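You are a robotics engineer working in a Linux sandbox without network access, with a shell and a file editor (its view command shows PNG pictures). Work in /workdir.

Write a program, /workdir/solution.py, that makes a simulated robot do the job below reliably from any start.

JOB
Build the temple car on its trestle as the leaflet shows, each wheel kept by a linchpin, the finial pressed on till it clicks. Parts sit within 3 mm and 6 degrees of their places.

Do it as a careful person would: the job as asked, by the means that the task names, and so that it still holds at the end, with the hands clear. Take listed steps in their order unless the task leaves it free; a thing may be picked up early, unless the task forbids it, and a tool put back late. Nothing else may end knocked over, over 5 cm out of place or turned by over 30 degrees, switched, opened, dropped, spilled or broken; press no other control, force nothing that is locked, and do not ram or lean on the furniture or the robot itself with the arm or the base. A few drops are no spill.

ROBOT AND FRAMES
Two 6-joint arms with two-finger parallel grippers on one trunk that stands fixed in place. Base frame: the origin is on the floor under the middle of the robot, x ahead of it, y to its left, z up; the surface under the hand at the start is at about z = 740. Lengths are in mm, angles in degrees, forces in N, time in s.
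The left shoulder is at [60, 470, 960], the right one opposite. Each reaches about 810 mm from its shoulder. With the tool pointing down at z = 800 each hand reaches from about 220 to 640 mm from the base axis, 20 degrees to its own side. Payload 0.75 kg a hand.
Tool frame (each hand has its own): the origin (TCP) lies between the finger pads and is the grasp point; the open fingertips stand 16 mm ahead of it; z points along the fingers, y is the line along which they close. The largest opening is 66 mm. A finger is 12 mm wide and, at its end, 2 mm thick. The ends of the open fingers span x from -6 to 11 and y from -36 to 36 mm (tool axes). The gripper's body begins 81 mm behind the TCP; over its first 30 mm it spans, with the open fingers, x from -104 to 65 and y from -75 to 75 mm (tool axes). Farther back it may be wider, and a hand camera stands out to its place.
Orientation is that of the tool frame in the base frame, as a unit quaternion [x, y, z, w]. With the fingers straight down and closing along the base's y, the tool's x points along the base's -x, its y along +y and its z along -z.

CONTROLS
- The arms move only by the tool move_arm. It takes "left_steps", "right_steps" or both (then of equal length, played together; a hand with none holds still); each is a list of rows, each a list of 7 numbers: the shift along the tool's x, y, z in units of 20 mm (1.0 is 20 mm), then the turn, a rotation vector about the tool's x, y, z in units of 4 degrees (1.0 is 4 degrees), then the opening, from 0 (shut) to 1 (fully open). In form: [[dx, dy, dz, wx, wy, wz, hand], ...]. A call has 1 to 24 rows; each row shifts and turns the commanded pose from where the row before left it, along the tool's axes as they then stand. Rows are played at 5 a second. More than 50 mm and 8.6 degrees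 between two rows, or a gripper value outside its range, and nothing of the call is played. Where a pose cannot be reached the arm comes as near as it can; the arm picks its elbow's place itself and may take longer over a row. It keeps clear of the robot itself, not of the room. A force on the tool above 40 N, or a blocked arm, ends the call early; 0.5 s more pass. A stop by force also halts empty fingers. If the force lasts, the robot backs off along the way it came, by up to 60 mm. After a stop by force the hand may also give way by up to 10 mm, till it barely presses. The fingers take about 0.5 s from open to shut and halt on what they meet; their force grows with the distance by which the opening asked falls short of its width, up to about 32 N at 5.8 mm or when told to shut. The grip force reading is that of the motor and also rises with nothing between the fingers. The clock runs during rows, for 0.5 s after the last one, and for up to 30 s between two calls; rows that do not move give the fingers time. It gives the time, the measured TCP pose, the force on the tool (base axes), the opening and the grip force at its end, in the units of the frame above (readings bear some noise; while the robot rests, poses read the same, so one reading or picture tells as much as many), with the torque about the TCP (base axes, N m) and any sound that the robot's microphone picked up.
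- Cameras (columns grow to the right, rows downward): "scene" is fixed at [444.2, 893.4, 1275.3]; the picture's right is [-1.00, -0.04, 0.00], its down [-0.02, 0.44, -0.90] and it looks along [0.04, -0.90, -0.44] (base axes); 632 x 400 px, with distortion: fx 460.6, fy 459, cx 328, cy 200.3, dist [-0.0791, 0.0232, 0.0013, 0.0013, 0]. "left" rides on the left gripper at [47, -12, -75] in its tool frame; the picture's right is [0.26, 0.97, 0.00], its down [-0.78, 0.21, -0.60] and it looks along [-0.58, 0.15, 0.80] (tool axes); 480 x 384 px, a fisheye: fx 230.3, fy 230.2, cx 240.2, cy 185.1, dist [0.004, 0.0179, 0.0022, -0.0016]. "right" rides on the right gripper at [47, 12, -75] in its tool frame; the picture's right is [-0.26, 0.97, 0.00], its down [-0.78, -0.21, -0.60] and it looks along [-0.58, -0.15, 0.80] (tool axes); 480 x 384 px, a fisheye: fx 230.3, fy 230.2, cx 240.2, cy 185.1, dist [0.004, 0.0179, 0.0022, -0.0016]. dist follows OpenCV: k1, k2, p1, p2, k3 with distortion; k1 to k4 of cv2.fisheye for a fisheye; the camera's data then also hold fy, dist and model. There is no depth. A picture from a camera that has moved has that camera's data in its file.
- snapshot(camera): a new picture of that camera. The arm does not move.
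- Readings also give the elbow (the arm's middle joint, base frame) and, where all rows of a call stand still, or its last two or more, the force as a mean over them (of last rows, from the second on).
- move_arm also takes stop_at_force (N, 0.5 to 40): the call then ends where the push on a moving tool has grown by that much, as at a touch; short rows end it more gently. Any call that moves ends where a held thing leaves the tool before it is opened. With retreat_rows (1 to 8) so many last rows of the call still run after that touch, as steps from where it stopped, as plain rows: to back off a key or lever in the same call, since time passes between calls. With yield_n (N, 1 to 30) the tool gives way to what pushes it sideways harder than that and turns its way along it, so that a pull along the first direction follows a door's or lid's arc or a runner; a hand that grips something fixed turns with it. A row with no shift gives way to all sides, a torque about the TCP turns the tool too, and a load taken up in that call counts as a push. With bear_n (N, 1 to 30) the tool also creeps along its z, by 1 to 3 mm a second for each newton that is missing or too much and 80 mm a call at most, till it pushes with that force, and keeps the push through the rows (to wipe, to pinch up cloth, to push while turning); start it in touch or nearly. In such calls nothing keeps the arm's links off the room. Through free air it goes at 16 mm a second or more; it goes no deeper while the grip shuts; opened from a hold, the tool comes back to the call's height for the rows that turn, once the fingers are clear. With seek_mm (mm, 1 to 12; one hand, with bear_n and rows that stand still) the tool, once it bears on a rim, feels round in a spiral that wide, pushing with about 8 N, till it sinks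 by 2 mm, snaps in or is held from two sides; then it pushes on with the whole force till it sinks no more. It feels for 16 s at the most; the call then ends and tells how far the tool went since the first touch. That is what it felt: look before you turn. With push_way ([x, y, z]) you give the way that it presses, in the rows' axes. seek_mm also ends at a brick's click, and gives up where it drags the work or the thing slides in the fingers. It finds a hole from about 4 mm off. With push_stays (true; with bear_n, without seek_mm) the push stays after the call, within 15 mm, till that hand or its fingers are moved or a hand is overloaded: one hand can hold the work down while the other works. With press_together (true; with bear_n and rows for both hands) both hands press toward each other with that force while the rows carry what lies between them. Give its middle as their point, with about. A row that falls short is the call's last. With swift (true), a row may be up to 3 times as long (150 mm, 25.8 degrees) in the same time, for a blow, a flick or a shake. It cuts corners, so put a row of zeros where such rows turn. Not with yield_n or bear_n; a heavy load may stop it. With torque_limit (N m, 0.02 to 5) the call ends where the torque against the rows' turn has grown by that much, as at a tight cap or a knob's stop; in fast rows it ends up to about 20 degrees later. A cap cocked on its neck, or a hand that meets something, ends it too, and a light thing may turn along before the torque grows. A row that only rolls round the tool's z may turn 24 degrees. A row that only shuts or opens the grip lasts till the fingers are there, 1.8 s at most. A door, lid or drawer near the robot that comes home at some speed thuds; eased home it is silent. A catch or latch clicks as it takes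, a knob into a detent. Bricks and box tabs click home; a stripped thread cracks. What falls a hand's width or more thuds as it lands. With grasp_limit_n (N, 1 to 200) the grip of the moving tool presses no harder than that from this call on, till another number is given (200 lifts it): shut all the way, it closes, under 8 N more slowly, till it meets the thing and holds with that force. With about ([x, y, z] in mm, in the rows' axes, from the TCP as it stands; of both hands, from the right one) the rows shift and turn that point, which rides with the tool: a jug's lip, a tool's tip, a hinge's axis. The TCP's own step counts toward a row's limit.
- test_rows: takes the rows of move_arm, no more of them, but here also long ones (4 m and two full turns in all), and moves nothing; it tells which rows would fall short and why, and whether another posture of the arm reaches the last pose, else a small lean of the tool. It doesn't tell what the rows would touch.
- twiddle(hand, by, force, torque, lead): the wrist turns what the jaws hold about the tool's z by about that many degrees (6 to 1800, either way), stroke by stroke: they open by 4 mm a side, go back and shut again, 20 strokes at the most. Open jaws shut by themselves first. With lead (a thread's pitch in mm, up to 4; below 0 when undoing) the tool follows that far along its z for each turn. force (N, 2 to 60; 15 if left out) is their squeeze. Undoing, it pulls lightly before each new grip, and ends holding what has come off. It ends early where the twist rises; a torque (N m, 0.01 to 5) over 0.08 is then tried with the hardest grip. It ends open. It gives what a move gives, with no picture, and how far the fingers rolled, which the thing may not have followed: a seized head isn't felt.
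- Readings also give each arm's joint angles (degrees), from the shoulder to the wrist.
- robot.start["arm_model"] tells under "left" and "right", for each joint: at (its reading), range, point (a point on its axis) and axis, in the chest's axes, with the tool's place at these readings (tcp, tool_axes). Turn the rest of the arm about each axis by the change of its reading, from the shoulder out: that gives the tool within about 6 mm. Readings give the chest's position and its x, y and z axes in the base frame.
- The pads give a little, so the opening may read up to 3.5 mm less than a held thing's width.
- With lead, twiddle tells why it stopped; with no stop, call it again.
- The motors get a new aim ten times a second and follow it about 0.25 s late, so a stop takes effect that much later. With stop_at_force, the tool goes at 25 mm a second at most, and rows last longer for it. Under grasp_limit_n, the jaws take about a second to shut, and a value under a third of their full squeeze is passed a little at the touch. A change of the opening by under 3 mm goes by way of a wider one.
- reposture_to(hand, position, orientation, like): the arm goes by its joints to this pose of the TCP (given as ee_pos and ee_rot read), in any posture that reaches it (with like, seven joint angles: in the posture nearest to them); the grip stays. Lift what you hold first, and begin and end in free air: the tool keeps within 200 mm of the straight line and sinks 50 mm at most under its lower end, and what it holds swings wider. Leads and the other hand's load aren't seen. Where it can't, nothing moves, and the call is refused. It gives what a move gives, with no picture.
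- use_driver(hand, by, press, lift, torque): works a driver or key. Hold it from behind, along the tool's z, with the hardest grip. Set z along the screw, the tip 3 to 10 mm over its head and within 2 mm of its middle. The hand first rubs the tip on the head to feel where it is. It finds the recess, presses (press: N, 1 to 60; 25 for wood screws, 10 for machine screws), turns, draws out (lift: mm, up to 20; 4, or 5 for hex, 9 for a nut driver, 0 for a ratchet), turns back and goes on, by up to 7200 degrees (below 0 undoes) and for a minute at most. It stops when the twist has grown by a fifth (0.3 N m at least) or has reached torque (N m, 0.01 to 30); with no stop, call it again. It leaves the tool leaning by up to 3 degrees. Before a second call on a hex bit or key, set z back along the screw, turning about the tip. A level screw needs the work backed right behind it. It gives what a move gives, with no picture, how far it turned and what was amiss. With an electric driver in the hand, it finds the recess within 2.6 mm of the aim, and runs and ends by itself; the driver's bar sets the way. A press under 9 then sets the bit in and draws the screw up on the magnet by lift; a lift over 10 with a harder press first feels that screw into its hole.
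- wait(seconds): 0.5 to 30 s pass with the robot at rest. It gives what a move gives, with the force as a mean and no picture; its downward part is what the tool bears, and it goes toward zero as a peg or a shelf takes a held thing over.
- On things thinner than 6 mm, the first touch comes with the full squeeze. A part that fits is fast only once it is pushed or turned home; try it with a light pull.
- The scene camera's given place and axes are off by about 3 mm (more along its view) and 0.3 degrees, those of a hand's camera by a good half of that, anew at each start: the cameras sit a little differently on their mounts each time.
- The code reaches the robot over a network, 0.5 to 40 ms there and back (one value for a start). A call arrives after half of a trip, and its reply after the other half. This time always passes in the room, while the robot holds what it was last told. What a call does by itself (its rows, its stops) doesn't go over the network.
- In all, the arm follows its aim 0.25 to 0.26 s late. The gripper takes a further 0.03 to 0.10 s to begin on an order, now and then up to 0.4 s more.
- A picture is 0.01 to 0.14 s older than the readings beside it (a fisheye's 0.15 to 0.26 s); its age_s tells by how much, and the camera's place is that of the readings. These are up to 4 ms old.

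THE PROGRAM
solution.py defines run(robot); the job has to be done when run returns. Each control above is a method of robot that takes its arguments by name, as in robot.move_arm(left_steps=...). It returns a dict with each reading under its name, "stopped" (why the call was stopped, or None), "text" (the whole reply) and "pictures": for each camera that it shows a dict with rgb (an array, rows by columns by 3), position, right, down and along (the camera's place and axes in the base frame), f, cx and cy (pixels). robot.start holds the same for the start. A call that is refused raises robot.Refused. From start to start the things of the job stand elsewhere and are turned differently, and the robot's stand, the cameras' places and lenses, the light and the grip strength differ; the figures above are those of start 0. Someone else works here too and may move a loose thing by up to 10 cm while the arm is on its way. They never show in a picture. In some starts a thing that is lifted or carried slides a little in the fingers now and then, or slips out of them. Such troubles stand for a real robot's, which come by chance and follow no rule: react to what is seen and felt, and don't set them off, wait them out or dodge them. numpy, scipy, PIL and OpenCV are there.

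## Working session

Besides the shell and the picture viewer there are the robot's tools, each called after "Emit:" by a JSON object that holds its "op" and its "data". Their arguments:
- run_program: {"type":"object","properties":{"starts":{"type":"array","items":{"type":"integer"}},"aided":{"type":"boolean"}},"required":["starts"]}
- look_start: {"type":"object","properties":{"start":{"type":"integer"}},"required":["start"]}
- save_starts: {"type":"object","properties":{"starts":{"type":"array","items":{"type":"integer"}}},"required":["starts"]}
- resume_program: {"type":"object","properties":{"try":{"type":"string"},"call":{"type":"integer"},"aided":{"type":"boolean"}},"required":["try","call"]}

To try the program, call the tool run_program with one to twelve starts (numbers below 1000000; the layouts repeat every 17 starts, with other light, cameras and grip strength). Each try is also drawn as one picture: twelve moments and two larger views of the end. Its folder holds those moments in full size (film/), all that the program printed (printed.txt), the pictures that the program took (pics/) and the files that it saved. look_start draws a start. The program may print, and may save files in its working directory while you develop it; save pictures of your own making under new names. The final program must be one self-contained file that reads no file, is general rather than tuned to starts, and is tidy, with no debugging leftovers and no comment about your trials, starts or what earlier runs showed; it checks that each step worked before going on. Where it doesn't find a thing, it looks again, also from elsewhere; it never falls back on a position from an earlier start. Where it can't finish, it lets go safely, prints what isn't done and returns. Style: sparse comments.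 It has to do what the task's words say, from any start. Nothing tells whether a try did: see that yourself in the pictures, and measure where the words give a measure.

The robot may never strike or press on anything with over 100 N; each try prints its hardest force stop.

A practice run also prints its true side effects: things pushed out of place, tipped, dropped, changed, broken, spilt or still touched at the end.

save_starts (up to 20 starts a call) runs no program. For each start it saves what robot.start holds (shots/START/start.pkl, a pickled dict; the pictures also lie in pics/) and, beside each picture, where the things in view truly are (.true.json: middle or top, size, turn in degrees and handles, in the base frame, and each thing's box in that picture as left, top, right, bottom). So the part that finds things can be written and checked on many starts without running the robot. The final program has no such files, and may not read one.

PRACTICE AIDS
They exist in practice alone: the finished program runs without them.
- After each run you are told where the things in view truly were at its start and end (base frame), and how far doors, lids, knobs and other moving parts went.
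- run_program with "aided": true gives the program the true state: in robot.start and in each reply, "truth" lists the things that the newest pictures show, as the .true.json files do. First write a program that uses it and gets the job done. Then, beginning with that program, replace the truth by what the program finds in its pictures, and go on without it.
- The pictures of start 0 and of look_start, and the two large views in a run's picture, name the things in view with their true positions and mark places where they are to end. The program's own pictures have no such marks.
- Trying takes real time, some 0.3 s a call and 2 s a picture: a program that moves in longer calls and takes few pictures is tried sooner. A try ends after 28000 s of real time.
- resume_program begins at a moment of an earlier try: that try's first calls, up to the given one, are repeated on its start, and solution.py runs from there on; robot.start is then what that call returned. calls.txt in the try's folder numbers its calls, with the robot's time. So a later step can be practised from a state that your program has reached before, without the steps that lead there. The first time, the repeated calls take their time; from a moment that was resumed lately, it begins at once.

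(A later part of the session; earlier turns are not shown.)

Emit:
{"op": "run_program", "data": {"starts": [0,1,3,4], "aided": true}}

```text
start 0: the program ran to its end; ended at 803 s after 780 calls; force stops 0; side effects: car white is still touched; car top is still touched; car white does not stay where it was left; car top does not stay where it was left; car orange does not stay where it was left; car roof does not stay where it was left; picture: runs/016_start0/film.png
truly, at the start (base frame, mm): red wheel middle [379.0, 114.0, 786.0], turned 145.0 degrees; black linchpin middle [479.0, 208.0, 779.0], turned -90.0 degrees; red wheel middle [389.0, 263.0, 786.0], turned -90.0 degrees; black linchpin middle [479.0, 253.0, 779.0], turned -90.0 degrees; red wheel middle [342.0, 9.0, 786.0], turned 158.0 degrees; black linchpin middle [479.0, -112.0, 779.0], turned -90.0 degrees; red wheel middle [294.0, -151.0, 768.0], turned 167.0 degrees; black linchpin middle [479.0, -157.0, 779.0], turned -90.0 degrees; green pillar middle [569.0, 203.0, 806.0], turned -90.0 degrees; green pillar middle [569.0, 258.0, 806.0], turned -90.0 degrees; green pillar middle [569.0, -107.0, 806.0], turned -90.0 degrees; green pillar middle [569.0, -162.0, 806.0], turned -90.0 degrees; lotus seat middle [427.0, 190.0, 782.0], turned 53.0 degrees; car roof middle [384.0, 381.0, 803.0], turned -75.0 degrees; orange dome middle [302.0, -247.0, 761.0], turned 121.0 degrees; blue dome middle [518.0, -296.0, 766.0], turned -27.0 degrees
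truly, at the end (base frame, mm): red wheel middle [379.0, 114.0, 786.0], turned 145.0 degrees; black linchpin middle [479.0, 208.0, 779.0], turned -90.0 degrees; red wheel middle [389.0, 263.0, 786.0], turned -90.0 degrees; black linchpin middle [479.0, 253.0, 779.0], turned -90.0 degrees; red wheel middle [342.0, 9.0, 786.0], turned 158.0 degrees; red wheel middle [294.0, -151.0, 768.0], turned 167.0 degrees; green pillar middle [476.0, 86.0, 854.0], turned -112.0 degrees; green pillar middle [552.0, 86.0, 854.0], turned -91.0 degrees; green pillar middle [475.0, 11.0, 854.0], turned -75.0 degrees; lotus seat middle [514.0, 48.0, 844.0], turned 1.0 degrees; car roof middle [513.0, 47.0, 975.0], turned -1.0 degrees; orange dome middle [513.0, 47.0, 962.0], turned 15.0 degrees; white dome middle [514.0, 47.0, 982.0], turned -7.0 degrees; gold finial middle [514.0, 48.0, 1028.0], turned -122.0 degrees; car chassis middle [514.0, 48.0, 804.0], turned -90.0 degrees; cream felt board middle [474.0, 48.0, 765.0], turned -90.0 degrees

start 1: the program ran to its end; ended at 588 s after 546 calls; force stops 0; side effects: car roof is still touched; car roof does not stay where it was left; car top does not stay where it was left; car white does not stay where it was left; picture: runs/016_start1/film.png
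truly, at the start (base frame, mm): red wheel middle [392.0, 126.0, 786.0], turned -83.0 degrees; black linchpin middle [479.0, 208.0, 779.0], turned -90.0 degrees; red wheel middle [404.0, 294.0, 786.0], turned -104.0 degrees; black linchpin middle [479.0, 253.0, 779.0], turned -90.0 degrees; red wheel middle [436.0, -108.0, 786.0], turned 171.0 degrees; black linchpin middle [479.0, -112.0, 779.0], turned -90.0 degrees; red wheel middle [331.0, -131.0, 786.0], turned -157.0 degrees; black linchpin middle [479.0, -157.0, 779.0], turned -90.0 degrees; green pillar middle [569.0, 203.0, 806.0], turned -90.0 degrees; green pillar middle [569.0, 258.0, 806.0], turned -90.0 degrees; green pillar middle [569.0, -107.0, 806.0], turned -90.0 degrees; green pillar middle [569.0, -162.0, 806.0], turned -90.0 degrees; lotus seat middle [659.0, 252.0, 757.0], turned -88.0 degrees; car roof middle [442.0, 402.0, 803.0], turned 104.0 degrees; orange dome middle [664.0, -241.0, 749.0], turned 97.0 degrees; blue dome middle [566.0, -326.0, 766.0], turned 146.0 degrees
truly, at the end (base frame, mm): red wheel middle [392.0, 126.0, 786.0], turned -83.0 degrees; black linchpin middle [479.0, 208.0, 779.0], turned -90.0 degrees; red wheel middle [404.0, 294.0, 786.0], turned -104.0 degrees; black linchpin middle [479.0, 253.0, 779.0], turned -90.0 degrees; red wheel middle [436.0, -108.0, 786.0], turned 171.0 degrees; black linchpin middle [479.0, -112.0, 779.0], turned -90.0 degrees; red wheel middle [331.0, -131.0, 786.0], turned -157.0 degrees; black linchpin middle [479.0, -157.0, 779.0], turned -90.0 degrees; green pillar middle [548.0, 5.0, 856.0], turned -52.0 degrees; green pillar middle [557.0, 93.0, 857.0], turned -103.0 degrees; green pillar middle [476.0, 11.0, 854.0], turned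 -85.0 degrees; green pillar middle [492.0, 141.0, 767.0], turned 166.0 degrees; lotus seat middle [659.0, 252.0, 757.0], turned -88.0 degrees; car roof middle [519.0, 59.0, 992.0], turned 168.0 degrees; orange dome middle [664.0, -241.0, 749.0], turned 97.0 degrees; blue dome middle [566.0, -326.0, 766.0], turned 146.0 degrees

start 3: the program ran to its end; ended at 467 s after 340 calls; force stops 0; side effects: none; picture: runs/016_start3/film.png
truly, at the start (base frame, mm): red wheel middle [329.0, 194.0, 786.0], turned -116.0 degrees; black linchpin middle [479.0, 208.0, 779.0], turned -90.0 degrees; red wheel middle [349.0, 320.0, 786.0], turned -42.0 degrees; black linchpin middle [479.0, 253.0, 779.0], turned -90.0 degrees; red wheel middle [389.0, -76.0, 786.0], turned -110.0 degrees; black linchpin middle [479.0, -112.0, 779.0], turned -90.0 degrees; red wheel middle [321.0, -167.0, 786.0], turned 76.0 degrees; black linchpin middle [479.0, -157.0, 779.0], turned -90.0 degrees; green pillar middle [569.0, 203.0, 806.0], turned -90.0 degrees; green pillar middle [569.0, 258.0, 806.0], turned -90.0 degrees; green pillar middle [569.0, -107.0, 806.0], turned -90.0 degrees; green pillar middle [569.0, -162.0, 806.0], turned -90.0 degrees; lotus seat middle [360.0, 127.0, 782.0], turned -99.0 degrees; car roof middle [544.0, 373.0, 812.0], turned -90.0 degrees; orange dome middle [625.0, -216.0, 767.0], turned 9.0 degrees; blue dome middle [374.0, -2.0, 766.0], turned -37.0 degrees
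truly, at the end (base frame, mm): red wheel middle [562.0, 111.0, 789.0], turned -90.0 degrees; black linchpin middle [466.0, 130.0, 795.0], turned -90.0 degrees; red wheel middle [349.0, 320.0, 786.0], turned -42.0 degrees; black linchpin middle [562.0, 130.0, 795.0], turned -85.0 degrees; red wheel middle [563.0, -12.0, 789.0], turned -90.0 degrees; black linchpin middle [467.0, -34.0, 795.0], turned -96.0 degrees; red wheel middle [321.0, -167.0, 786.0], turned 76.0 degrees; black linchpin middle [563.0, -33.0, 795.0], turned -90.0 degrees; green pillar middle [569.0, 203.0, 806.0], turned -90.0 degrees; green pillar middle [569.0, 258.0, 806.0], turned -90.0 degrees; green pillar middle [569.0, -107.0, 806.0], turned -90.0 degrees; green pillar middle [569.0, -162.0, 806.0], turned -90.0 degrees; lotus seat middle [360.0, 127.0, 782.0], turned -99.0 degrees; car roof middle [544.0, 373.0, 812.0], turned -90.0 degrees; orange dome middle [625.0, -216.0, 767.0], turned 9.0 degrees; blue dome middle [374.0, -2.0, 766.0], turned -37.0 degrees

start 4: the program ran to its end; ended at 420 s after 349 calls; force stops 0; side effects: none; picture: runs/016_start4/film.png
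truly, at the start (base frame, mm): red wheel middle [406.0, 127.0, 786.0], turned 38.0 degrees; black linchpin middle [529.0, 208.0, 779.0], turned -90.0 degrees; red wheel middle [439.0, 263.0, 786.0], turned -90.0 degrees; black linchpin middle [529.0, 253.0, 779.0], turned -90.0 degrees; red wheel middle [380.0, -109.0, 786.0], turned 50.0 degrees; black linchpin middle [529.0, -112.0, 779.0], turned -90.0 degrees; red wheel middle [397.0, -188.0, 786.0], turned -2.0 degrees; black linchpin middle [529.0, -157.0, 779.0], turned -90.0 degrees; green pillar middle [619.0, 203.0, 806.0], turned -90.0 degrees; green pillar middle [619.0, 258.0, 806.0], turned -90.0 degrees; green pillar middle [619.0, -107.0, 806.0], turned -90.0 degrees; green pillar middle [619.0, -162.0, 806.0], turned -90.0 degrees; lotus seat middle [343.0, 285.0, 764.0], turned -157.0 degrees; car roof middle [463.0, 358.0, 803.0], turned -80.0 degrees; orange dome middle [369.0, -265.0, 767.0], turned 178.0 degrees; blue dome middle [472.0, -51.0, 766.0], turned -61.0 degrees
truly, at the end (base frame, mm): red wheel middle [612.0, 110.0, 789.0], turned -90.0 degrees; black linchpin middle [517.0, 130.0, 795.0], turned -90.0 degrees; red wheel middle [439.0, 263.0, 786.0], turned -90.0 degrees; black linchpin middle [613.0, 130.0, 795.0], turned -76.0 degrees; red wheel middle [517.0, -13.0, 789.0], turned 90.0 degrees; black linchpin middle [529.0, -112.0, 779.0], turned -90.0 degrees; red wheel middle [613.0, -13.0, 789.0], turned 90.0 degrees; black linchpin middle [517.0, -34.0, 795.0], turned -90.0 degrees; green pillar middle [619.0, 203.0, 806.0], turned -90.0 degrees; green pillar middle [619.0, 258.0, 806.0], turned -90.0 degrees; green pillar middle [619.0, -107.0, 806.0], turned -88.0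 degrees; green pillar middle [619.0, -162.0, 806.0], turned -90.0 degrees; lotus seat middle [343.0, 285.0, 764.0], turned -157.0 degrees; car roof middle [447.0, 412.0, 803.0], turned -79.0 degrees; orange dome middle [369.0, -265.0, 767.0], turned 178.0 degrees; blue dome middle [472.0, -51.0, 766.0], turned -61.0 degrees
```

```bash
cd /workdir; sed 's/ *$//' runs/016_start4/printed.txt | grep -v ' found ' | cut -c1-150 | head -150
```

```text
26 upper 0
26 == wheel [48.0 62.7 31.8] left 3.51 tilt -60.00 [4.5 -2.6 -3.0] 22.50
28 before grasp wheel [-0.3 -0.3 0.3 0.1 -0.1 0.0] 0.81 566.59
36 gripped 56.80 56.10 [0.1 -0.6 0.9]
45   close up left 0.59 [-0.1 0.0 -0.3] 0.63 9.82 [-28.8 103.1 43.1]
46   close up right 0.63 [-0.1 0.0 -0.0] 0.70 22.85 [-208.7 -116.0 223.4]
46   hold (0.54 0.50 0.49 0.49 0.24 0.33) [-0.0 0.1 0.4 -0.4 0.1 0.2] [0.1 0.2 0.1]
49    in 45.20 [1.3 0.4 45.8] [-0.2 0.1 0.3] [0.3 -0.6 1.9] (-9.50 3.70 3.00)
50    in 43.20 [-0.9 0.4 42.9] [-0.0 0.2 0.1] [0.4 -0.5 1.5] (-9.40 3.90 1.80)
51    in 41.20 [-1.3 -0.7 40.5] [-0.0 0.3 0.1] [0.0 -0.2 0.9] (-9.50 3.40 2.50)
52    in 39.20 [-1.0 -0.2 39.2] [-0.1 0.3 0.2] [-0.2 -0.2 0.5] (-8.40 2.20 2.70)
53    in 37.20 [-0.5 0.7 37.8] [-0.1 0.2 0.3] [0.1 -0.5 0.2] (-8.50 4.40 0.50)
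54    in 35.20 [0.1 -0.0 35.8] [0.0 0.2 0.1] [0.1 -0.7 0.3] (-9.80 3.90 3.10)
55    in 30.20 [-0.4 -0.4 30.9] [0.1 -0.3 -0.1] [-0.1 -1.1 0.1] (-10.50 4.10 1.70)
56    in 25.20 [-0.2 -0.7 25.0] [0.0 -0.2 -0.1] [-0.4 -1.0 0.1] (-12.10 5.20 3.40)
57    in 20.20 [0.0 -0.2 20.3] [0.1 -0.2 -0.1] [-0.5 -1.0 0.1] (-10.10 6.40 3.40)
58    in 15.20 [-0.0 -0.1 15.5] [0.1 -0.2 -0.2] [-0.5 -1.1 0.1] (-10.50 4.60 2.80)
59    in 10.20 [-0.2 0.2 10.5] [0.1 -0.1 -0.2] [-0.5 -1.3 -0.0] (-10.60 4.60 3.00)
60    in 5.20 [-0.1 0.3 5.7] [0.1 0.0 -0.2] [-0.4 -1.5 -0.1] (-10.30 4.80 1.90)
61    in 3.20 [-0.3 0.1 3.1] [0.1 0.0 -0.3] [-0.4 -1.4 -0.2] (-11.30 5.80 1.60)
62    in 1.20 [-0.1 -0.0 0.3] [0.1 0.1 -0.2] [-0.4 -1.0 -0.3] (-10.30 5.70 1.10)
69   close up left 0.74 [0.3 0.4 0.1] 0.75 63.37 [-41.7 72.6 79.9]
70   close up right 0.62 [-0.0 -0.2 -0.1] 0.69 17.47 [-208.6 -115.0 224.1]
70 placed wheel [-0.6 0.5 0.5 -0.4 0.1 -0.7] 0.64
70 == wheel [48.0 -62.7 31.8] right 4.04 tilt -57.60 [8.4 0.9 -5.4] 89.20
72 before grasp wheel [-0.7 0.5 0.1 0.0 -0.1 -0.0] 0.81 593.04
80 gripped 56.80 55.80 [-1.0 -0.1 -0.1]
90   close up right 0.65 [0.0 -0.0 -0.2] 0.90 10.30 [-32.3 -101.0 33.1]
91   close up left 0.52 [-0.0 -0.1 -0.0] 0.52 12.64 [-241.2 61.4 75.2]
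91   hold (0.50 0.46 0.45 0.45 0.19 0.26) [-0.1 0.1 0.2 0.4 0.0 -0.3] [0.1 0.2 0.1]
94    in 45.50 [0.7 -0.7 45.2] [0.1 -0.1 -0.0] [0.3 0.0 3.1] (-11.80 -7.70 2.30)
95    in 43.50 [-0.2 0.5 42.8] [0.1 -0.0 0.1] [0.1 -0.3 2.9] (-12.80 -8.10 1.80)
96    in 41.50 [-0.0 0.3 40.9] [0.1 -0.0 0.1] [-0.1 -0.6 2.9] (-11.30 -8.90 1.60)
97    in 39.50 [-0.2 0.5 39.6] [0.0 -0.1 -0.1] [-0.2 -0.5 2.7] (-12.20 -8.20 2.60)
98    in 37.50 [0.3 0.6 38.0] [0.1 0.0 -0.1] [-0.5 -0.3 2.7] (-13.10 -8.90 2.40)
99    in 35.50 [0.3 0.9 37.6] [0.2 -0.1 0.2] [-0.9 0.6 2.7] (-11.60 -9.00 3.50)
100    in 34.10 [-0.0 0.5 33.9] [0.1 -0.0 0.1] [-1.2 0.5 2.6] (-11.50 -8.40 2.10)
101    in 29.10 [-0.4 0.4 29.9] [0.1 -0.1 0.0] [-1.3 0.9 2.4] (-11.60 -8.50 1.50)
102    in 24.10 [-0.5 0.4 24.1] [0.0 -0.1 -0.0] [-1.4 0.9 2.1] (-12.80 -8.30 2.50)
103    in 19.10 [-0.2 0.4 19.0] [0.0 0.0 -0.0] [-1.5 0.8 2.0] (-12.30 -9.40 2.60)
104    in 14.10 [-0.3 0.5 14.5] [0.0 0.0 -0.0] [-1.7 1.0 1.8] (-13.20 -10.00 2.00)
105    in 9.10 [0.1 0.7 8.8] [-0.0 0.0 -0.1] [-2.0 0.9 1.7] (-12.90 -10.90 2.00)
106    in 4.10 [-0.1 0.3 4.5] [-0.0 -0.0 -0.1] [-2.1 1.1 1.6] (-12.90 -10.80 2.30)
107    in 2.10 [-0.0 0.4 1.4] [-0.0 -0.0 -0.2] [-2.3 0.8 1.6] (-14.20 -10.60 2.40)
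108    in 0.10 [-0.4 0.3 -0.1] [-0.0 0.0 -0.3] [-2.3 0.7 1.3] (-13.10 -9.90 2.70)
116   close up right 0.61 [0.1 -0.0 0.4] 0.66 55.94 [-46.1 -72.8 70.1]
117   close up left 0.58 [0.0 0.0 0.1] 0.40 3.79 [-241.6 60.8 74.8]
117 placed wheel [-0.8 -0.5 0.6 0.3 -0.0 0.7] 0.61
117 == wheel [-48.0 62.7 31.8] left 1.07 tilt 60.00 [2.2 -8.4 -5.0] 139.80
119 before grasp wheel [0.1 -0.3 0.0 -0.7 0.0 0.0] 0.35 101.49
123 TROUBLE the wheel was not where it had been seen
123 == wheel [-48.0 62.7 31.8] left 1.07 tilt 60.00 [-0.0 -8.7 -5.0] 172.00
125 before grasp wheel [-0.2 -0.8 -0.1 -1.1 0.0 0.0] 0.37 99.83
129 TROUBLE the wheel was not where it had been seen
129 == wheel [-48.0 62.7 31.8] left 1.07 tilt 60.00 [-0.0 -8.7 -5.0] 185.70
131 before grasp wheel [-0.1 -0.3 0.0 -0.6 0.0 -0.2] 0.37 100.12
135 TROUBLE the wheel was not where it had been seen
135 == wheel [-48.0 -62.7 31.8] right 1.88 tilt 60.00 [1.3 -5.0 -3.0] 160.80
138 before grasp wheel [0.2 -0.4 -0.1 0.1 -0.1 0.4] 0.42 106.21
146 gripped 56.80 56.70 [-0.4 0.3 0.2]
154   close up right 0.68 [0.2 -0.2 -0.0] 0.56 69.71 [5.1 -22.4 96.9]
155   close up left 0.61 [0.1 0.1 0.1] 0.64 33.17 [-195.2 46.8 59.4]
155   hold (0.44 0.39 0.39 0.38 0.01 0.01) [-0.2 1.5 0.2 0.2 -0.0 -0.4] [0.2 0.2 0.5]
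158    in 45.70 [-0.2 0.3 46.3] [0.0 -0.0 0.2] [-0.4 0.3 3.1] (-8.70 -6.20 1.20)
159    in 43.70 [-0.6 -0.3 43.6] [0.0 -0.0 0.1] [-0.1 0.2 3.2] (-9.60 -6.80 1.80)
160    in 41.70 [0.1 -0.0 41.7] [-0.0 -0.1 0.1] [-0.1 0.2 3.2] (-8.50 -6.40 1.40)
161    in 39.70 [-0.4 0.1 39.6] [-0.1 -0.1 0.1] [0.0 0.2 3.1] (-9.20 -6.40 1.50)
162    in 37.70 [0.9 0.1 37.1] [0.0 -0.1 0.1] [-0.4 -0.1 3.1] (-10.20 -7.30 2.20)
163    in 35.70 [0.1 0.4 35.6] [0.0 -0.1 0.1] [-0.4 -0.1 3.0] (-9.20 -8.00 2.90)
164    in 30.70 [0.5 0.8 29.9] [-0.2 -0.1 0.1] [-0.7 -0.4 2.7] (-9.50 -7.50 1.90)
165    in 25.70 [0.2 0.5 25.7] [-0.2 -0.1 0.1] [-0.8 -0.4 2.5] (-9.70 -7.00 1.80)
166    in 20.70 [0.2 0.5 19.8] [-0.0 -0.1 0.0] [-1.0 -0.8 2.2] (-9.90 -7.30 2.80)
167    in 15.70 [-0.1 0.5 17.3] [0.2 0.3 0.1] [-1.0 -0.1 2.0] (-7.90 -7.90 3.00)
168    in 10.80 [0.1 0.8 11.0] [0.1 0.5 0.2] [-1.1 -0.0 1.7] (-9.70 -7.80 2.60)
169    in 5.80 [-0.2 0.6 5.8] [0.1 0.5 0.1] [-1.1 -0.0 1.4] (-9.80 -8.00 2.70)
170    in 3.80 [0.1 0.7 3.2] [0.1 0.4 -0.3] [-1.2 -0.3 1.1] (-10.30 -9.00 3.30)
171    in 1.80 [0.5 0.7 1.9] [0.0 0.2 -0.5] [-1.4 -0.2 0.9] (-9.30 -8.00 3.50)
172    in 0 [-0.3 0.7 -0.3] [-0.1 0.2 -0.0] [-1.4 -0.3 0.7] (-0.20 -0.60 0.70)
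179   close up right 0.59 [0.0 -0.0 -0.0] 0.21 16.63 [1.4 6.2 136.4]
180   close up left 0.67 [0.2 0.0 0.5] 0.44 16.32 [-195.9 46.6 58.8]
180 placed wheel [-0.1 0.3 -0.5 1.8 -0.0 -2.3] 0.24
180 == linchpin [48.0 82.0 17.8] left 3.85 tilt -24.00 [-0.0 -1.4 23.3] 234.10
183 before grasp linchpin [0.2 -0.3 -0.0 -0.2 0.1 0.0] 0.83 22.42
191 gripped 11.60 10.50 [0.1 -0.5 -0.1]
199   close up left 0.53 [0.0 0.0 -0.0] 0.16 1.50 [12.5 -4.0 137.3]
200   close up right 0.64 [-0.1 0.1 -0.1] 0.85 14.94 [-238.9 -63.6 78.0]
200   hold (0.79 0.74) [-0.1 0.2 0.3 0.2 -0.1 0.0] [0.3 0.2 0.6]
203    in 27.70 [0.1 1.8 24.0] [-0.2 -0.2 -0.1] [0.5 -0.4 2.4] (14.00 -6.70 -1.50)
204    in 25.70 [-0.5 0.6 22.4] [-0.1 -0.1 -0.1] [0.8 -0.6 3.9] (-12.30 5.20 0.30)
205    in 23.70 [-0.5 0.5 22.5] [-0.1 -0.1 -0.1] [1.1 -0.7 4.5] (-11.00 4.90 0.10)
206    in 21.70 [0.1 -0.8 24.0] [-0.0 0.1 0.1] [0.9 -0.4 3.4] (-15.20 6.50 0.30)
207    in 20.50 [-0.2 -0.9 24.2] [0.1 0.0 0.2] [0.9 0.0 1.8] (-2.20 0.80 0.90)
208    in 20.50 [-0.8 0.5 17.9] [-0.1 -0.3 -0.1] [1.3 -0.1 2.9] (10.70 -4.10 -1.90)
209    in 18.50 [-0.4 0.1 17.0] [0.0 -0.1 -0.0] [1.5 -0.1 3.6] (-9.60 4.80 -0.20)
210    in 16.50 [0.7 -0.0 18.0] [-0.0 0.0 0.0] [1.2 -0.2 2.9] (-17.00 6.60 1.20)
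211    in 14.50 [-0.3 1.1 10.9] [-0.2 -0.1 0.1] [1.4 -0.6 4.5] (-9.50 4.80 0.00)
212    in 9.50 [0.7 -0.4 12.1] [-0.0 0.2 0.1] [1.1 -0.5 3.3] (-17.30 7.60 2.10)
213    in 5.60 [-0.1 0.8 4.3] [-0.1 0.1 -0.2] [1.2 -0.9 3.9] (5.50 -1.50 2.40)
214    in 3.60 [0.6 -0.3 4.3] [-0.0 0.2 0.2] [0.9 -0.8 3.6] (4.20 -0.50 1.20)
215    in 1.60 [-0.5 -0.3 2.3] [0.0 0.0 0.3] [1.1 -0.6 3.3] (-14.20 6.30 1.30)
216    in -0.40 [-0.1 -0.4 1.1] [0.0 0.0 0.1] [1.1 -0.4 2.6] (3.10 -1.30 3.70)
217    in -1.50 [-0.0 -0.4 1.0] [0.0 0.0 0.1] [1.1 -0.2 1.5] (-3.80 0.80 4.60)
224   close up left 0.65 [0.1 0.1 -0.0] 0.36 8.22 [9.4 14.5 147.3]
225   close up right 0.66 [-0.1 -0.0 -0.2] 0.88 9.70 [-239.4 -63.2 77.8]
225 placed linchpin [0.5 -0.6 1.1 -0.6 0.2 0.0] 0.92
225 NO OPTION linchpin
225 == linchpin [-48.0 82.0 17.8] left 2.03 tilt 0.00 [0.0 0.0 20.5] 302.40
227 before grasp linchpin [-0.2 -0.1 -0.0 -0.0 0.1 -0.0] 0.96 43.13
235 gripped 11.60 10.50 [0.4 -0.9 0.1]
243   close up left 0.58 [0.3 -0.0 -0.0] 0.79 39.11 [11.4 -44.9 124.4]
244   close up right 0.80 [-0.0 -0.0 -0.0] 0.89 22.97 [-238.6 -61.7 80.9]
244   hold (0.84 0.80) [-0.2 0.2 0.2 -0.8 0.2 -0.0] [0.2 0.3 0.5]
248    in 26.50 [-1.4 0.8 23.4] [-0.1 -0.3 0.0] [0.5 -0.4 2.8] (4.80 -3.30 2.00)
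249    in 24.50 [-0.8 0.4 24.2] [0.1 -0.2 0.0] [0.8 -0.5 3.0] (-10.40 7.10 0.00)
250    in 22.50 [1.1 -1.2 23.8] [0.2 0.1 0.0] [0.3 -0.0 2.4] (-12.60 8.50 0.00)
251    in 20.50 [-0.7 2.0 19.6] [-0.3 -0.1 0.1] [0.6 -0.9 2.8] (13.80 -8.70 -1.70)
252    in 18.50 [0.7 0.6 19.5] [-0.1 0.1 0.1] [0.3 -1.2 2.3] (-10.00 7.70 0.30)
253    in 16.50 [0.4 0.3 17.7] [0.0 0.4 0.1] [0.1 -1.3 1.8] (2.80 -1.80 2.90)
254    in 14.50 [-0.8 0.3 11.7] [-0.4 -0.2 0.1] [0.5 -1.4 3.0] (-11.10 7.90 -0.20)
255    in 9.50 [-0.5 -0.4 9.2] [-0.1 -0.1 0.0] [0.7 -1.3 3.2] (-5.20 4.10 0.60)
256    in 4.50 [-0.1 -0.3 6.7] [-0.1 0.0 0.1] [0.7 -1.1 2.2] (1.60 -0.90 2.60)
257    in 3.20 [-0.8 0.1 2.5] [-0.2 -0.2 0.1] [1.1 -1.2 2.5] (-5.00 2.40 2.00)
258    in 1.20 [0.5 -0.3 1.2] [-0.1 -0.1 -0.0] [0.9 -1.0 2.5] (-8.70 6.00 1.00)
259    in -0.80 [0.5 0.1 -0.5] [-0.2 -0.0 -0.0] [0.6 -1.1 2.3] (4.70 -2.50 3.90)
260    in -1.50 [0.5 0.5 -1.5] [-0.2 -0.0 0.0] [0.4 -1.3 2.3] (5.90 -2.50 5.10)
267   close up left 0.60 [-0.4 0.1 0.1] 0.72 19.41 [14.3 -47.8 132.3]
268   close up right 0.81 [-0.0 0.0 -0.0] 0.07 1.38 [-238.6 -61.7 81.3]
268 placed linchpin [0.2 0.1 0.1 -1.1 1.8 -0.0] 0.73
268 == linchpin [-48.0 -82.0 17.8] right 2.42 tilt 36.00 [0.0 2.1 23.7] 323.70
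271 before grasp linchpin [0.2 -0.2 -0.1 0.1 -0.1 0.0] 0.91 44.74
279 gripped 11.60 10.50 [-0.4 0.9 -0.5]
288   close up right 0.82 [1.4 -0.0 0.2] 0.30 19.68 [-14.7 -87.0 83.2]
289   close up left 0.76 [-0.1 -0.1 -0.1] 0.81 19.33 [-193.5 52.2 65.2]
289   hold (0.25 0.19 0.21 0.06 0.16 0.10) [-1.0 -0.1 -0.1 -0.1 1.2 0.0] [0.4 0.8 0.6]
292    in 27.30 [-1.3 1.7 27.2] [-0.2 0.2 -0.4] [-1.5 -1.0 1.7] (8.40 6.30 -1.30)
293    in 25.30 [-1.3 -1.0 22.7] [0.3 -0.3 -0.1] [-0.9 -0.6 2.9] (-1.70 -1.30 1.80)
294    in 23.30 [-0.1 0.0 23.6] [0.1 -0.0 -0.0] [-0.8 -0.6 2.8] (-10.30 -6.20 0.90)
295    in 21.30 [0.3 -0.1 22.0] [0.2 -0.0 -0.1] [-0.9 -0.6 2.5] (-4.30 -2.60 2.30)
296    in 19.30 [0.7 -0.3 19.2] [0.1 0.3 -0.1] [-1.3 -0.4 2.5] (2.60 2.10 2.70)
297    in 17.30 [1.1 0.1 18.7] [-0.2 0.3 0.2] [-1.7 -0.5 1.9] (3.40 2.40 3.90)
298    in 15.30 [1.2 -0.2 17.2] [-0.2 0.3 0.5] [-2.3 -0.4 1.1] (3.80 1.20 5.10)
299    in 13.70 [1.2 -0.2 16.8] [-0.3 0.3 0.3] [-2.8 -0.3 -0.3] (-2.40 -2.80 5.30)
300    in 13.30 [1.0 -0.4 15.8] [-0.4 0.3 0.2] [-3.3 -0.1 -1.5] (-2.70 -3.70 4.60)
301    in 9.30 [1.4 0.2 14.7] [-0.6 0.2 0.3] [-3.4 -0.2 -2.5] (-1.00 -3.20 8.30)
302    in 8.20 [1.7 1.0 14.3] [-0.9 0.4 0.3] [-3.4 -0.7 -2.5] (0.30 -2.00 9.90)
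303    in 7.80 [1.8 1.0 13.9] [-0.6 0.2 0.2] [-3.4 -1.1 -2.5] (-9.30 -8.30 8.70)
304    in 7.40 [1.8 0.8 13.6] [-0.7 0.3 0.4] [-3.4 -1.5 -2.5] (-8.20 -7.10 8.90)
305    in 7.10 [1.7 0.8 13.4] [-0.6 0.2 0.2] [-3.4 -1.9 -2.5] (-7.00 -6.70 9.30)
306    in 6.90 [1.8 0.8 13.3] [-0.7 0.4 0.2] [-3.4 -2.2 -2.5] (-2.70 -2.90 8.40)
307    in 6.80 [1.7 0.8 13.2] [-0.6 0.2 0.3] [-3.4 -2.6 -2.5] (-3.10 -3.60 8.60)
```

View /workdir/runs/016_start4/sketch0.png

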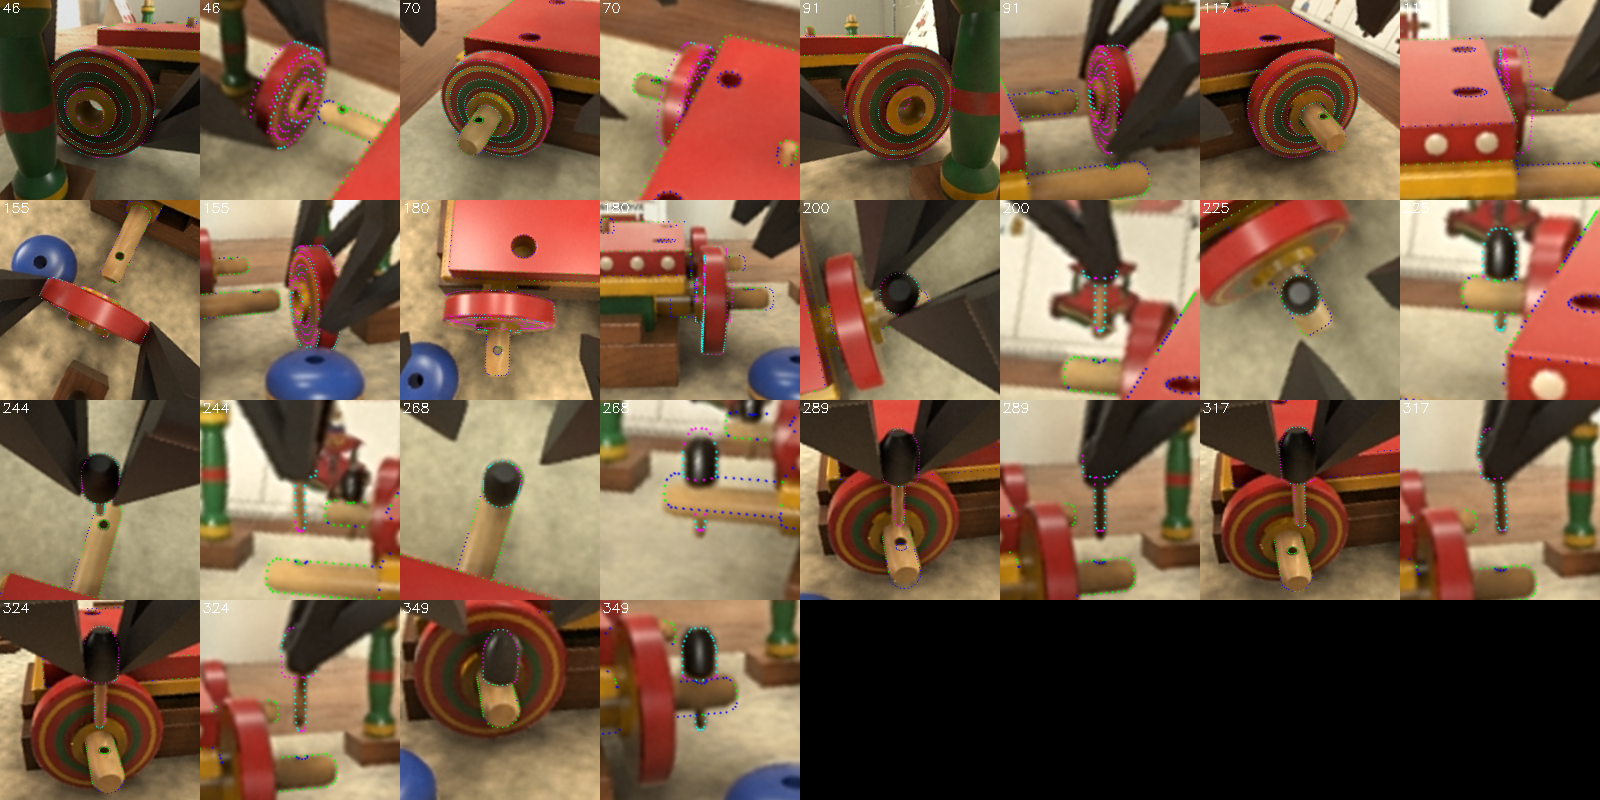

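```bash
cd /workdir && cat > dev/log.sh <<'EOF'
#!/bin/sh
# log.sh run start [from] [to] [all]
sed 's/ *$//; s/-0\.0/0.0/g' /workdir/runs/$1_start$2/printed.txt | awk -v a=${3:-0} -v b=${4:-99999} '($1+0>=a && $1+0<=b) || $1+0==0' | if [ -n "$5" ]; then cat; else grep -v -e '   in ' -e '   press ' -e 'close up' -e ' found '; fi | cut -c1-170
EOF
chmod +x dev/log.sh; dev/log.sh 016 0; dev/log.sh 016 1
```

```text
50 upper 1
50 == lotus seat [0.0 0.0 61.7] left 1.40 tilt 24.00 [2.9 2.9 17.9] 72.30
52 before grasp lotus seat [-0.4 -0.3 0.2 0.4 0.0 -0.2] 0.71 166.36
60 gripped 36.00 34.20 [-0.2 -0.3 0.7]
69   hold (0.29 0.25 0.25 0.25 0.10 0.13) [0.6 -0.7 -0.2 -0.8 0.7 0.1] [0.4 0.3 0.3]
89 placed lotus seat [-0.1 0.4 0.7 0.8 -0.2 -0.4] 0.46
89 == pillar [38.0 38.0 50.7] left 0.89 tilt 36.00 [1.5 -5.7 36.9] 146.30
92 before grasp pillar [0.2 0.7 0.0 0.6 -0.1 0.1] 0.76 202.91
100 gripped 15.00 12.80 [0.0 -0.8 0.8]
109   hold (0.60 0.56) [-0.6 0.3 0.0 0.6 0.9 0.0] [0.1 0.1 0.1]
134 placed pillar [0.2 0.2 -0.1 1.2 0.3 -0.1] 0.57
134 == pillar [38.0 -38.0 50.7] right 1.18 tilt 48.00 [1.9 7.2 38.3] 174.30
136 before grasp pillar [0.1 -0.2 -0.1 -0.5 0.4 0.0] 0.71 191.20
144 gripped 15.00 13.40 [-0.3 0.2 0.3]
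153   hold (0.62 0.59) [-0.9 0.2 0.0 0.6 1.1 0.1] [0.2 0.1 0.1]
172   hold (0.52 0.34 0.33 0.22 0.16 0.11) [0.5 0.4 1.5 -1.1 -0.2 0.0] [0.3 0.5 0.2]
196 placed pillar [-0.4 -0.7 0.5 -1.1 0.8 0.0] 0.53
196 == pillar [-38.0 38.0 50.7] left 0.85 tilt 36.00 [1.5 -5.7 36.9] 219.30
198 before grasp pillar [0.0 0.8 0.0 0.5 0.0 0.0] 0.76 216.16
206 gripped 15.00 13.20 [-0.5 -0.5 0.0]
215   hold (0.63 0.59) [-1.0 0.3 0.0 0.6 0.9 0.2] [0.2 0.2 0.1]
241 placed pillar [0.0 1.4 1.1 0.8 -0.1 0.0] 0.59
241 == pillar [-38.0 -38.0 50.7] right 1.03 tilt 36.00 [5.9 0.0 36.9] 277.40
243 before grasp pillar [-0.2 0.1 0.0 0.3 0.5 0.0] 0.80 212.69
251 gripped 15.00 13.20 [0.6 -0.7 0.2]
260   hold (0.60 0.57) [0.4 -0.3 0.2 -0.8 -0.3 -0.1] [0.1 0.1 0.1]
284 placed pillar [-0.8 -0.4 0.3 0.4 0.5 0.2] 0.69
284 == roof [0.0 0.0 129.7] left 0.83 tilt 36.00 [-5.7 1.5 36.9] 322.30
286 before grasp roof [-0.2 0.6 -0.3 0.1 -0.3 0.0] 0.69 402.38
294 gripped 8 6.80 [-0.2 0.3 0.5]
305   hold (0.48 0.44 0.44 0.44 0.03 0.32) [-0.3 0.1 0.0 0.1 0.1 0.1] [0.2 0.1 0.1]
328 placed roof [0.6 0.2 1.0 0.0 -0.2 -0.1] 0.69
328 == orange dome [0.0 0.0 153.7] right 3.54 tilt 48.00 [-4.3 1.2 2.0] 377.50
330 before grasp orange dome [-1.4 0.3 0.1 -0.2 -3.0 -1.0] 0.59 138.81
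338 gripped 54 52.40 [-0.1 -0.3 -0.9]
348   hold (0.54 0.50 0.50 0.50 0.12 0.02) [-0.8 -2.0 0.9 -2.2 -0.1 0.0] [0.4 0.4 0.4]
385 placed orange dome [0.4 1.0 0.4 -0.1 0.8 0.2] 0.52
385 NO OPTION blue dome
385 == white dome [0.0 0.0 188.7] right 3.80 tilt 48.00 [0.0 2.6 4.7] 456.60
387 before grasp white dome [0.9 1.2 0.1 -0.2 0.1 0.0] 0.76 77.20
395 gripped 34 31.40 [-0.5 0.2 -0.4]
405   hold (0.74 0.72) [-1.3 -4.2 0.2 -0.3 -0.3 -0.1] [0.1 0.2 0.1]
412   hold (0.76 0.72) [-0.2 -0.6 1.4 -0.1 -0.3 0.0] [0.2 0.2 0.1]
437 placed white dome [-0.8 -1.7 -0.9 -0.2 0.9 0.0] 0.05
437 == finial [0.0 0.0 210.7] right 3.99 tilt 48.00 [2.3 -1.3 5.2] 513.10
440 before grasp finial [0.6 -0.6 0.0 0.1 0.1 0.0] 0.80 65.27
448 gripped 17.40 16.40 [-0.5 -0.4 -0.1]
457   hold (0.49 0.48 0.17 0.47 0.24 0.22) [-0.1 -0.4 0.6 -0.6 1.0 0.0] [0.4 0.3 0.2]
514    clicked False : 16.4
right_grip_force: 32.1
right_joint angles: [53.0, 40.6, 0.0, 56.4, -24.1, 36.9, 30.2]
right_elbow: [204.9, -278.1, 1148.9]
right joints allow a turn about the tool's z of: [140.0, -200.0]
chest position: [-0.2, 0.1, 959.9]
chest axes: [[1.0, 0.0, 0.0004], [0.0, 1.0, 0.0], [0.0004, 0.0, 1.0]]
524   hold (0.44 0.21 0.27 0.27 0.31 0.31) [-0.5 0.8 0.2 -1.0 0.1 0.1] [0.5 0.3 0.2]
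578    clicked False : 16.4
right_grip_force: 32.2
right_joint angles: [52.7, 40.1, 0.0, 57.8, -23.8, 35.1, 30.3]
right_elbow: [205.0, -279.9, 1151.1]
right joints allow a turn about the tool's z of: [140.0, -200.0]
chest position: [-0.2, 0.1, 959.9]
chest axes: [[1.0, 0.0, 0.0004], [0.0, 1.0, 0.0], [0.0004, 0.0, 1.0]]
588   hold (0.40 0.33 0.24 0.25 0.23 0.18) [0.2 -1.1 0.3 -0.5 1.4 -0.1] [0.6 0.4 0.2]
642    clicked False right_grip_force: 31.8
right_joint angles: [53.1, 39.7, 0.0, 59.1, -26.8, 33.5, 32.9]
right_elbow: [202.9, -280.1, 1153.0]
right joints allow a turn about the tool's z of: [140.0, -200.0]
chest position: [-0.2, 0.0, 959.9]
chest axes: [[1.0, 0.0, 0.0004], [0.0, 1.0, 0.0001], [0.0004, 0.0001, 1.0]]
652   hold (0.42 0.21 0.34 0.19 0.20 0.21) [0.0 0.1 0.0 -0.7 1.1 0.0] [0.6 0.4 0.2]
704    clicked False : 14.0
right_grip_force: 31.7
right_joint angles: [53.2, 40.3, 0.0, 61.0, -29.0, 31.6, 35.5]
right_elbow: [203.0, -278.1, 1150.0]
right joints allow a turn about the tool's z of: [140.0, -210.0]
chest position: [-0.2, 0.1, 959.9]
chest axes: [[1.0, 0.0, 0.0004], [0.0, 1.0, 0.0], [0.0004, 0.0, 1.0]]
716   hold (0.22 0.20 0.17 0.17 0.15 0.20) [-0.1 0.2 -0.1 -0.1 0.8 0.0] [0.5 0.4 0.2]
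769    clicked False right_grip_force: 31.8
right_joint angles: [53.2, 39.9, 0.0, 62.7, -31.2, 29.2, 37.4]
right_elbow: [203.1, -278.9, 1152.1]
right joints allow a turn about the tool's z of: [130.0, -210.0]
chest position: [-0.3, 0.1, 959.9]
chest axes: [[1.0, 0.0, 0.0004], [0.0, 1.0, 0.0001], [0.0004, 0.0001, 1.0]]
780 TROUBLE the finial would not go on
780 still holding

26 upper 1
26 NO OPTION lotus seat
26 == pillar [38.0 38.0 50.7] left 0.89 tilt 36.00 [1.5 -5.7 36.9] 20.20
28 before grasp pillar [0.1 0.8 0.0 0.8 0.1 0.1] 0.74 202.78
36 gripped 15.00 13.40 [-0.6 -0.4 -0.6]
45   hold (0.49 0.45 0.45 0.44 0.07 0.28) [-0.6 0.1 -0.1 0.4 0.7 0.0] [0.2 0.2 0.1]
68 placed pillar [-0.1 0.4 0.4 0.8 0.2 0.0] 0.62
68 == pillar [38.0 -38.0 50.7] left 1.04 tilt 36.00 [1.5 -5.7 36.9] 102.50
70 before grasp pillar [-0.2 0.8 0.0 0.3 0.0 0.0] 0.77 219.08
78 gripped 15.00 13.30 [-0.4 -0.1 0.8]
89   hold (0.58 0.54) [-0.1 -0.4 0.1 0.0 1.0 0.0] [0.2 0.2 0.1]
114 placed pillar [-0.6 0.2 0.7 0.3 0.9 -0.1] 0.80
114 == pillar [-38.0 38.0 50.7] right 1.22 tilt 48.00 [1.9 7.2 38.3] 137.20
116 before grasp pillar [0.0 -0.3 -0.1 -0.6 0.1 0.0] 0.76 210.07
124 gripped 15.00 13.40 [-0.1 0.4 0.0]
136   hold (0.70 0.67) [-0.5 0.5 0.0 0.1 0.6 0.0] [0.2 0.1 0.1]
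158 placed pillar [-0.2 -0.5 0.5 -0.8 0.3 0.2] 0.73
158 == pillar [-38.0 -38.0 50.7] right 1.02 tilt 36.00 [1.5 5.7 36.9] 211.10
160 before grasp pillar [0.2 0.1 -0.2 0.1 -0.2 0.0] 0.78 214.57
168 gripped 15.00 13.40 [0.2 -0.1 0.7]
177   hold (0.63 0.59) [-0.9 0.0 0.5 -0.6 1.6 0.2] [0.2 0.1 0.1]
201 placed pillar [0.5 0.2 0.4 -0.9 0.2 0.1] 0.80
201 == roof [0.0 0.0 129.7] left 0.79 tilt 36.00 [-1.5 -5.7 36.9] 233.40
204 before grasp roof [0.0 0.7 -0.8 0.1 0.3 -0.3] 0.65 375.38
212 gripped 8 7.00 [-0.9 0.0 0.0]
223   hold (0.51 0.47 0.46 0.47 0.07 0.22) [0.1 -0.1 -0.2 -0.1 -0.1 0.0] [0.2 0.1 0.1]
243 placed roof [1.1 0.5 1.1 -0.1 -0.1 0.5] 0.64
243 == orange dome [0.0 0.0 153.7] right 5.26 tilt 43.20 [2.4 -0.3 3.4] 289.60
246 before grasp orange dome [-0.4 0.8 0.0 0.1 0.0 0.0] 0.13 14.44
251 TROUBLE the orange dome was not where it had been seen
251 NO OPTION orange dome
251 NO OPTION blue dome
251 == white dome [0.0 0.0 188.7] left 2.57 tilt 24.00 [-1.0 -1.0 3.8] 305.80
253 before grasp white dome [-0.3 0.6 0.0 -0.1 0.0 0.0] 0.94 121.32
261 gripped 34 33.00 [0.1 -0.9 0.2]
270   hold (0.79 0.74) [0.0 0.1 0.7 -0.7 0.9 -0.1] [0.1 0.1 0.1]
295 placed white dome [-0.1 0.0 -0.2 0.1 -0.2 0.0] 0.03
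295 == finial [0.0 0.0 210.7] right 4.13 tilt 48.00 [0.0 2.6 5.2] 359.20
298 before grasp finial [0.5 0.0 0.0 0.0 0.0 0.0] 0.78 76.89
306 gripped 17.40 17.00 [-0.2 0.0 -0.2]
317   hold (0.49 0.45 0.42 0.44 0.41 0.19) [0.0 -0.5 1.3 -1.0 -1.1 0.0] [0.3 0.6 0.3]
373    clicked False right_grip_force: 22.3
right_joint angles: [44.0, 43.0, 0.0, 57.6, 26.8, 35.9, -31.2]
right_elbow: [239.1, -298.0, 1138.9]
right joints allow a turn about the tool's z of: [200.0, -140.0]
chest position: [-0.4, 0.1, 960.0]
chest axes: [[1.0, 0.0, 0.0003], [0.0, 1.0, 0.0001], [0.0003, 0.0001, 1.0]]
389   hold (0.22 0.05 0.25 0.06 0.20 0.09) [-2.0 -3.9 -1.3 -18.1 9.5 0.2] [0.7 1.1 0.7]
399   hold (0.25 0.10 0.21 0.11 0.20 0.10) [0.2 0.3 0.1 0.9 0.2 0.0] [0.7 0.9 0.7]
451    clicked False right_grip_force: 22.0
right_joint angles: [42.6, 38.7, 0.0, 77.4, 99.2, 20.1, -103.7]
right_elbow: [232.0, -312.0, 1157.2]
right joints allow a turn about the tool's z of: [280.0, -70.0]
chest position: [-0.4, 0.1, 960.0]
chest axes: [[1.0, 0.0, 0.0004], [0.0, 1.0, 0.0001], [0.0004, 0.0001, 1.0]]
466   hold (0.20 0.09 0.26 0.06 0.27 0.13) [-3.5 -7.2 6.1 -25.3 10.1 0.3] [0.9 1.2 0.6]
477   hold (0.33 0.25 0.19 0.28 0.14 0.27) [-0.2 0.0 0.0 0.6 -0.6 -0.2] [0.4 0.5 0.7]
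530    clicked False ight_grip_force: 21.8
right_joint angles: [42.0, 50.5, 0.0, 80.2, 149.9, 50.0, -150.9]
right_elbow: [260.0, -290.1, 1105.0]
right joints allow a turn about the tool's z of: [320.0, -20.0]
chest position: [-0.4, 0.1, 960.0]
chest axes: [[1.0, 0.0, 0.0003], [0.0, 1.0, 0.0001], [0.0003, 0.0001, 1.0]]
546 TROUBLE the finial would not go on
546 still holding
```

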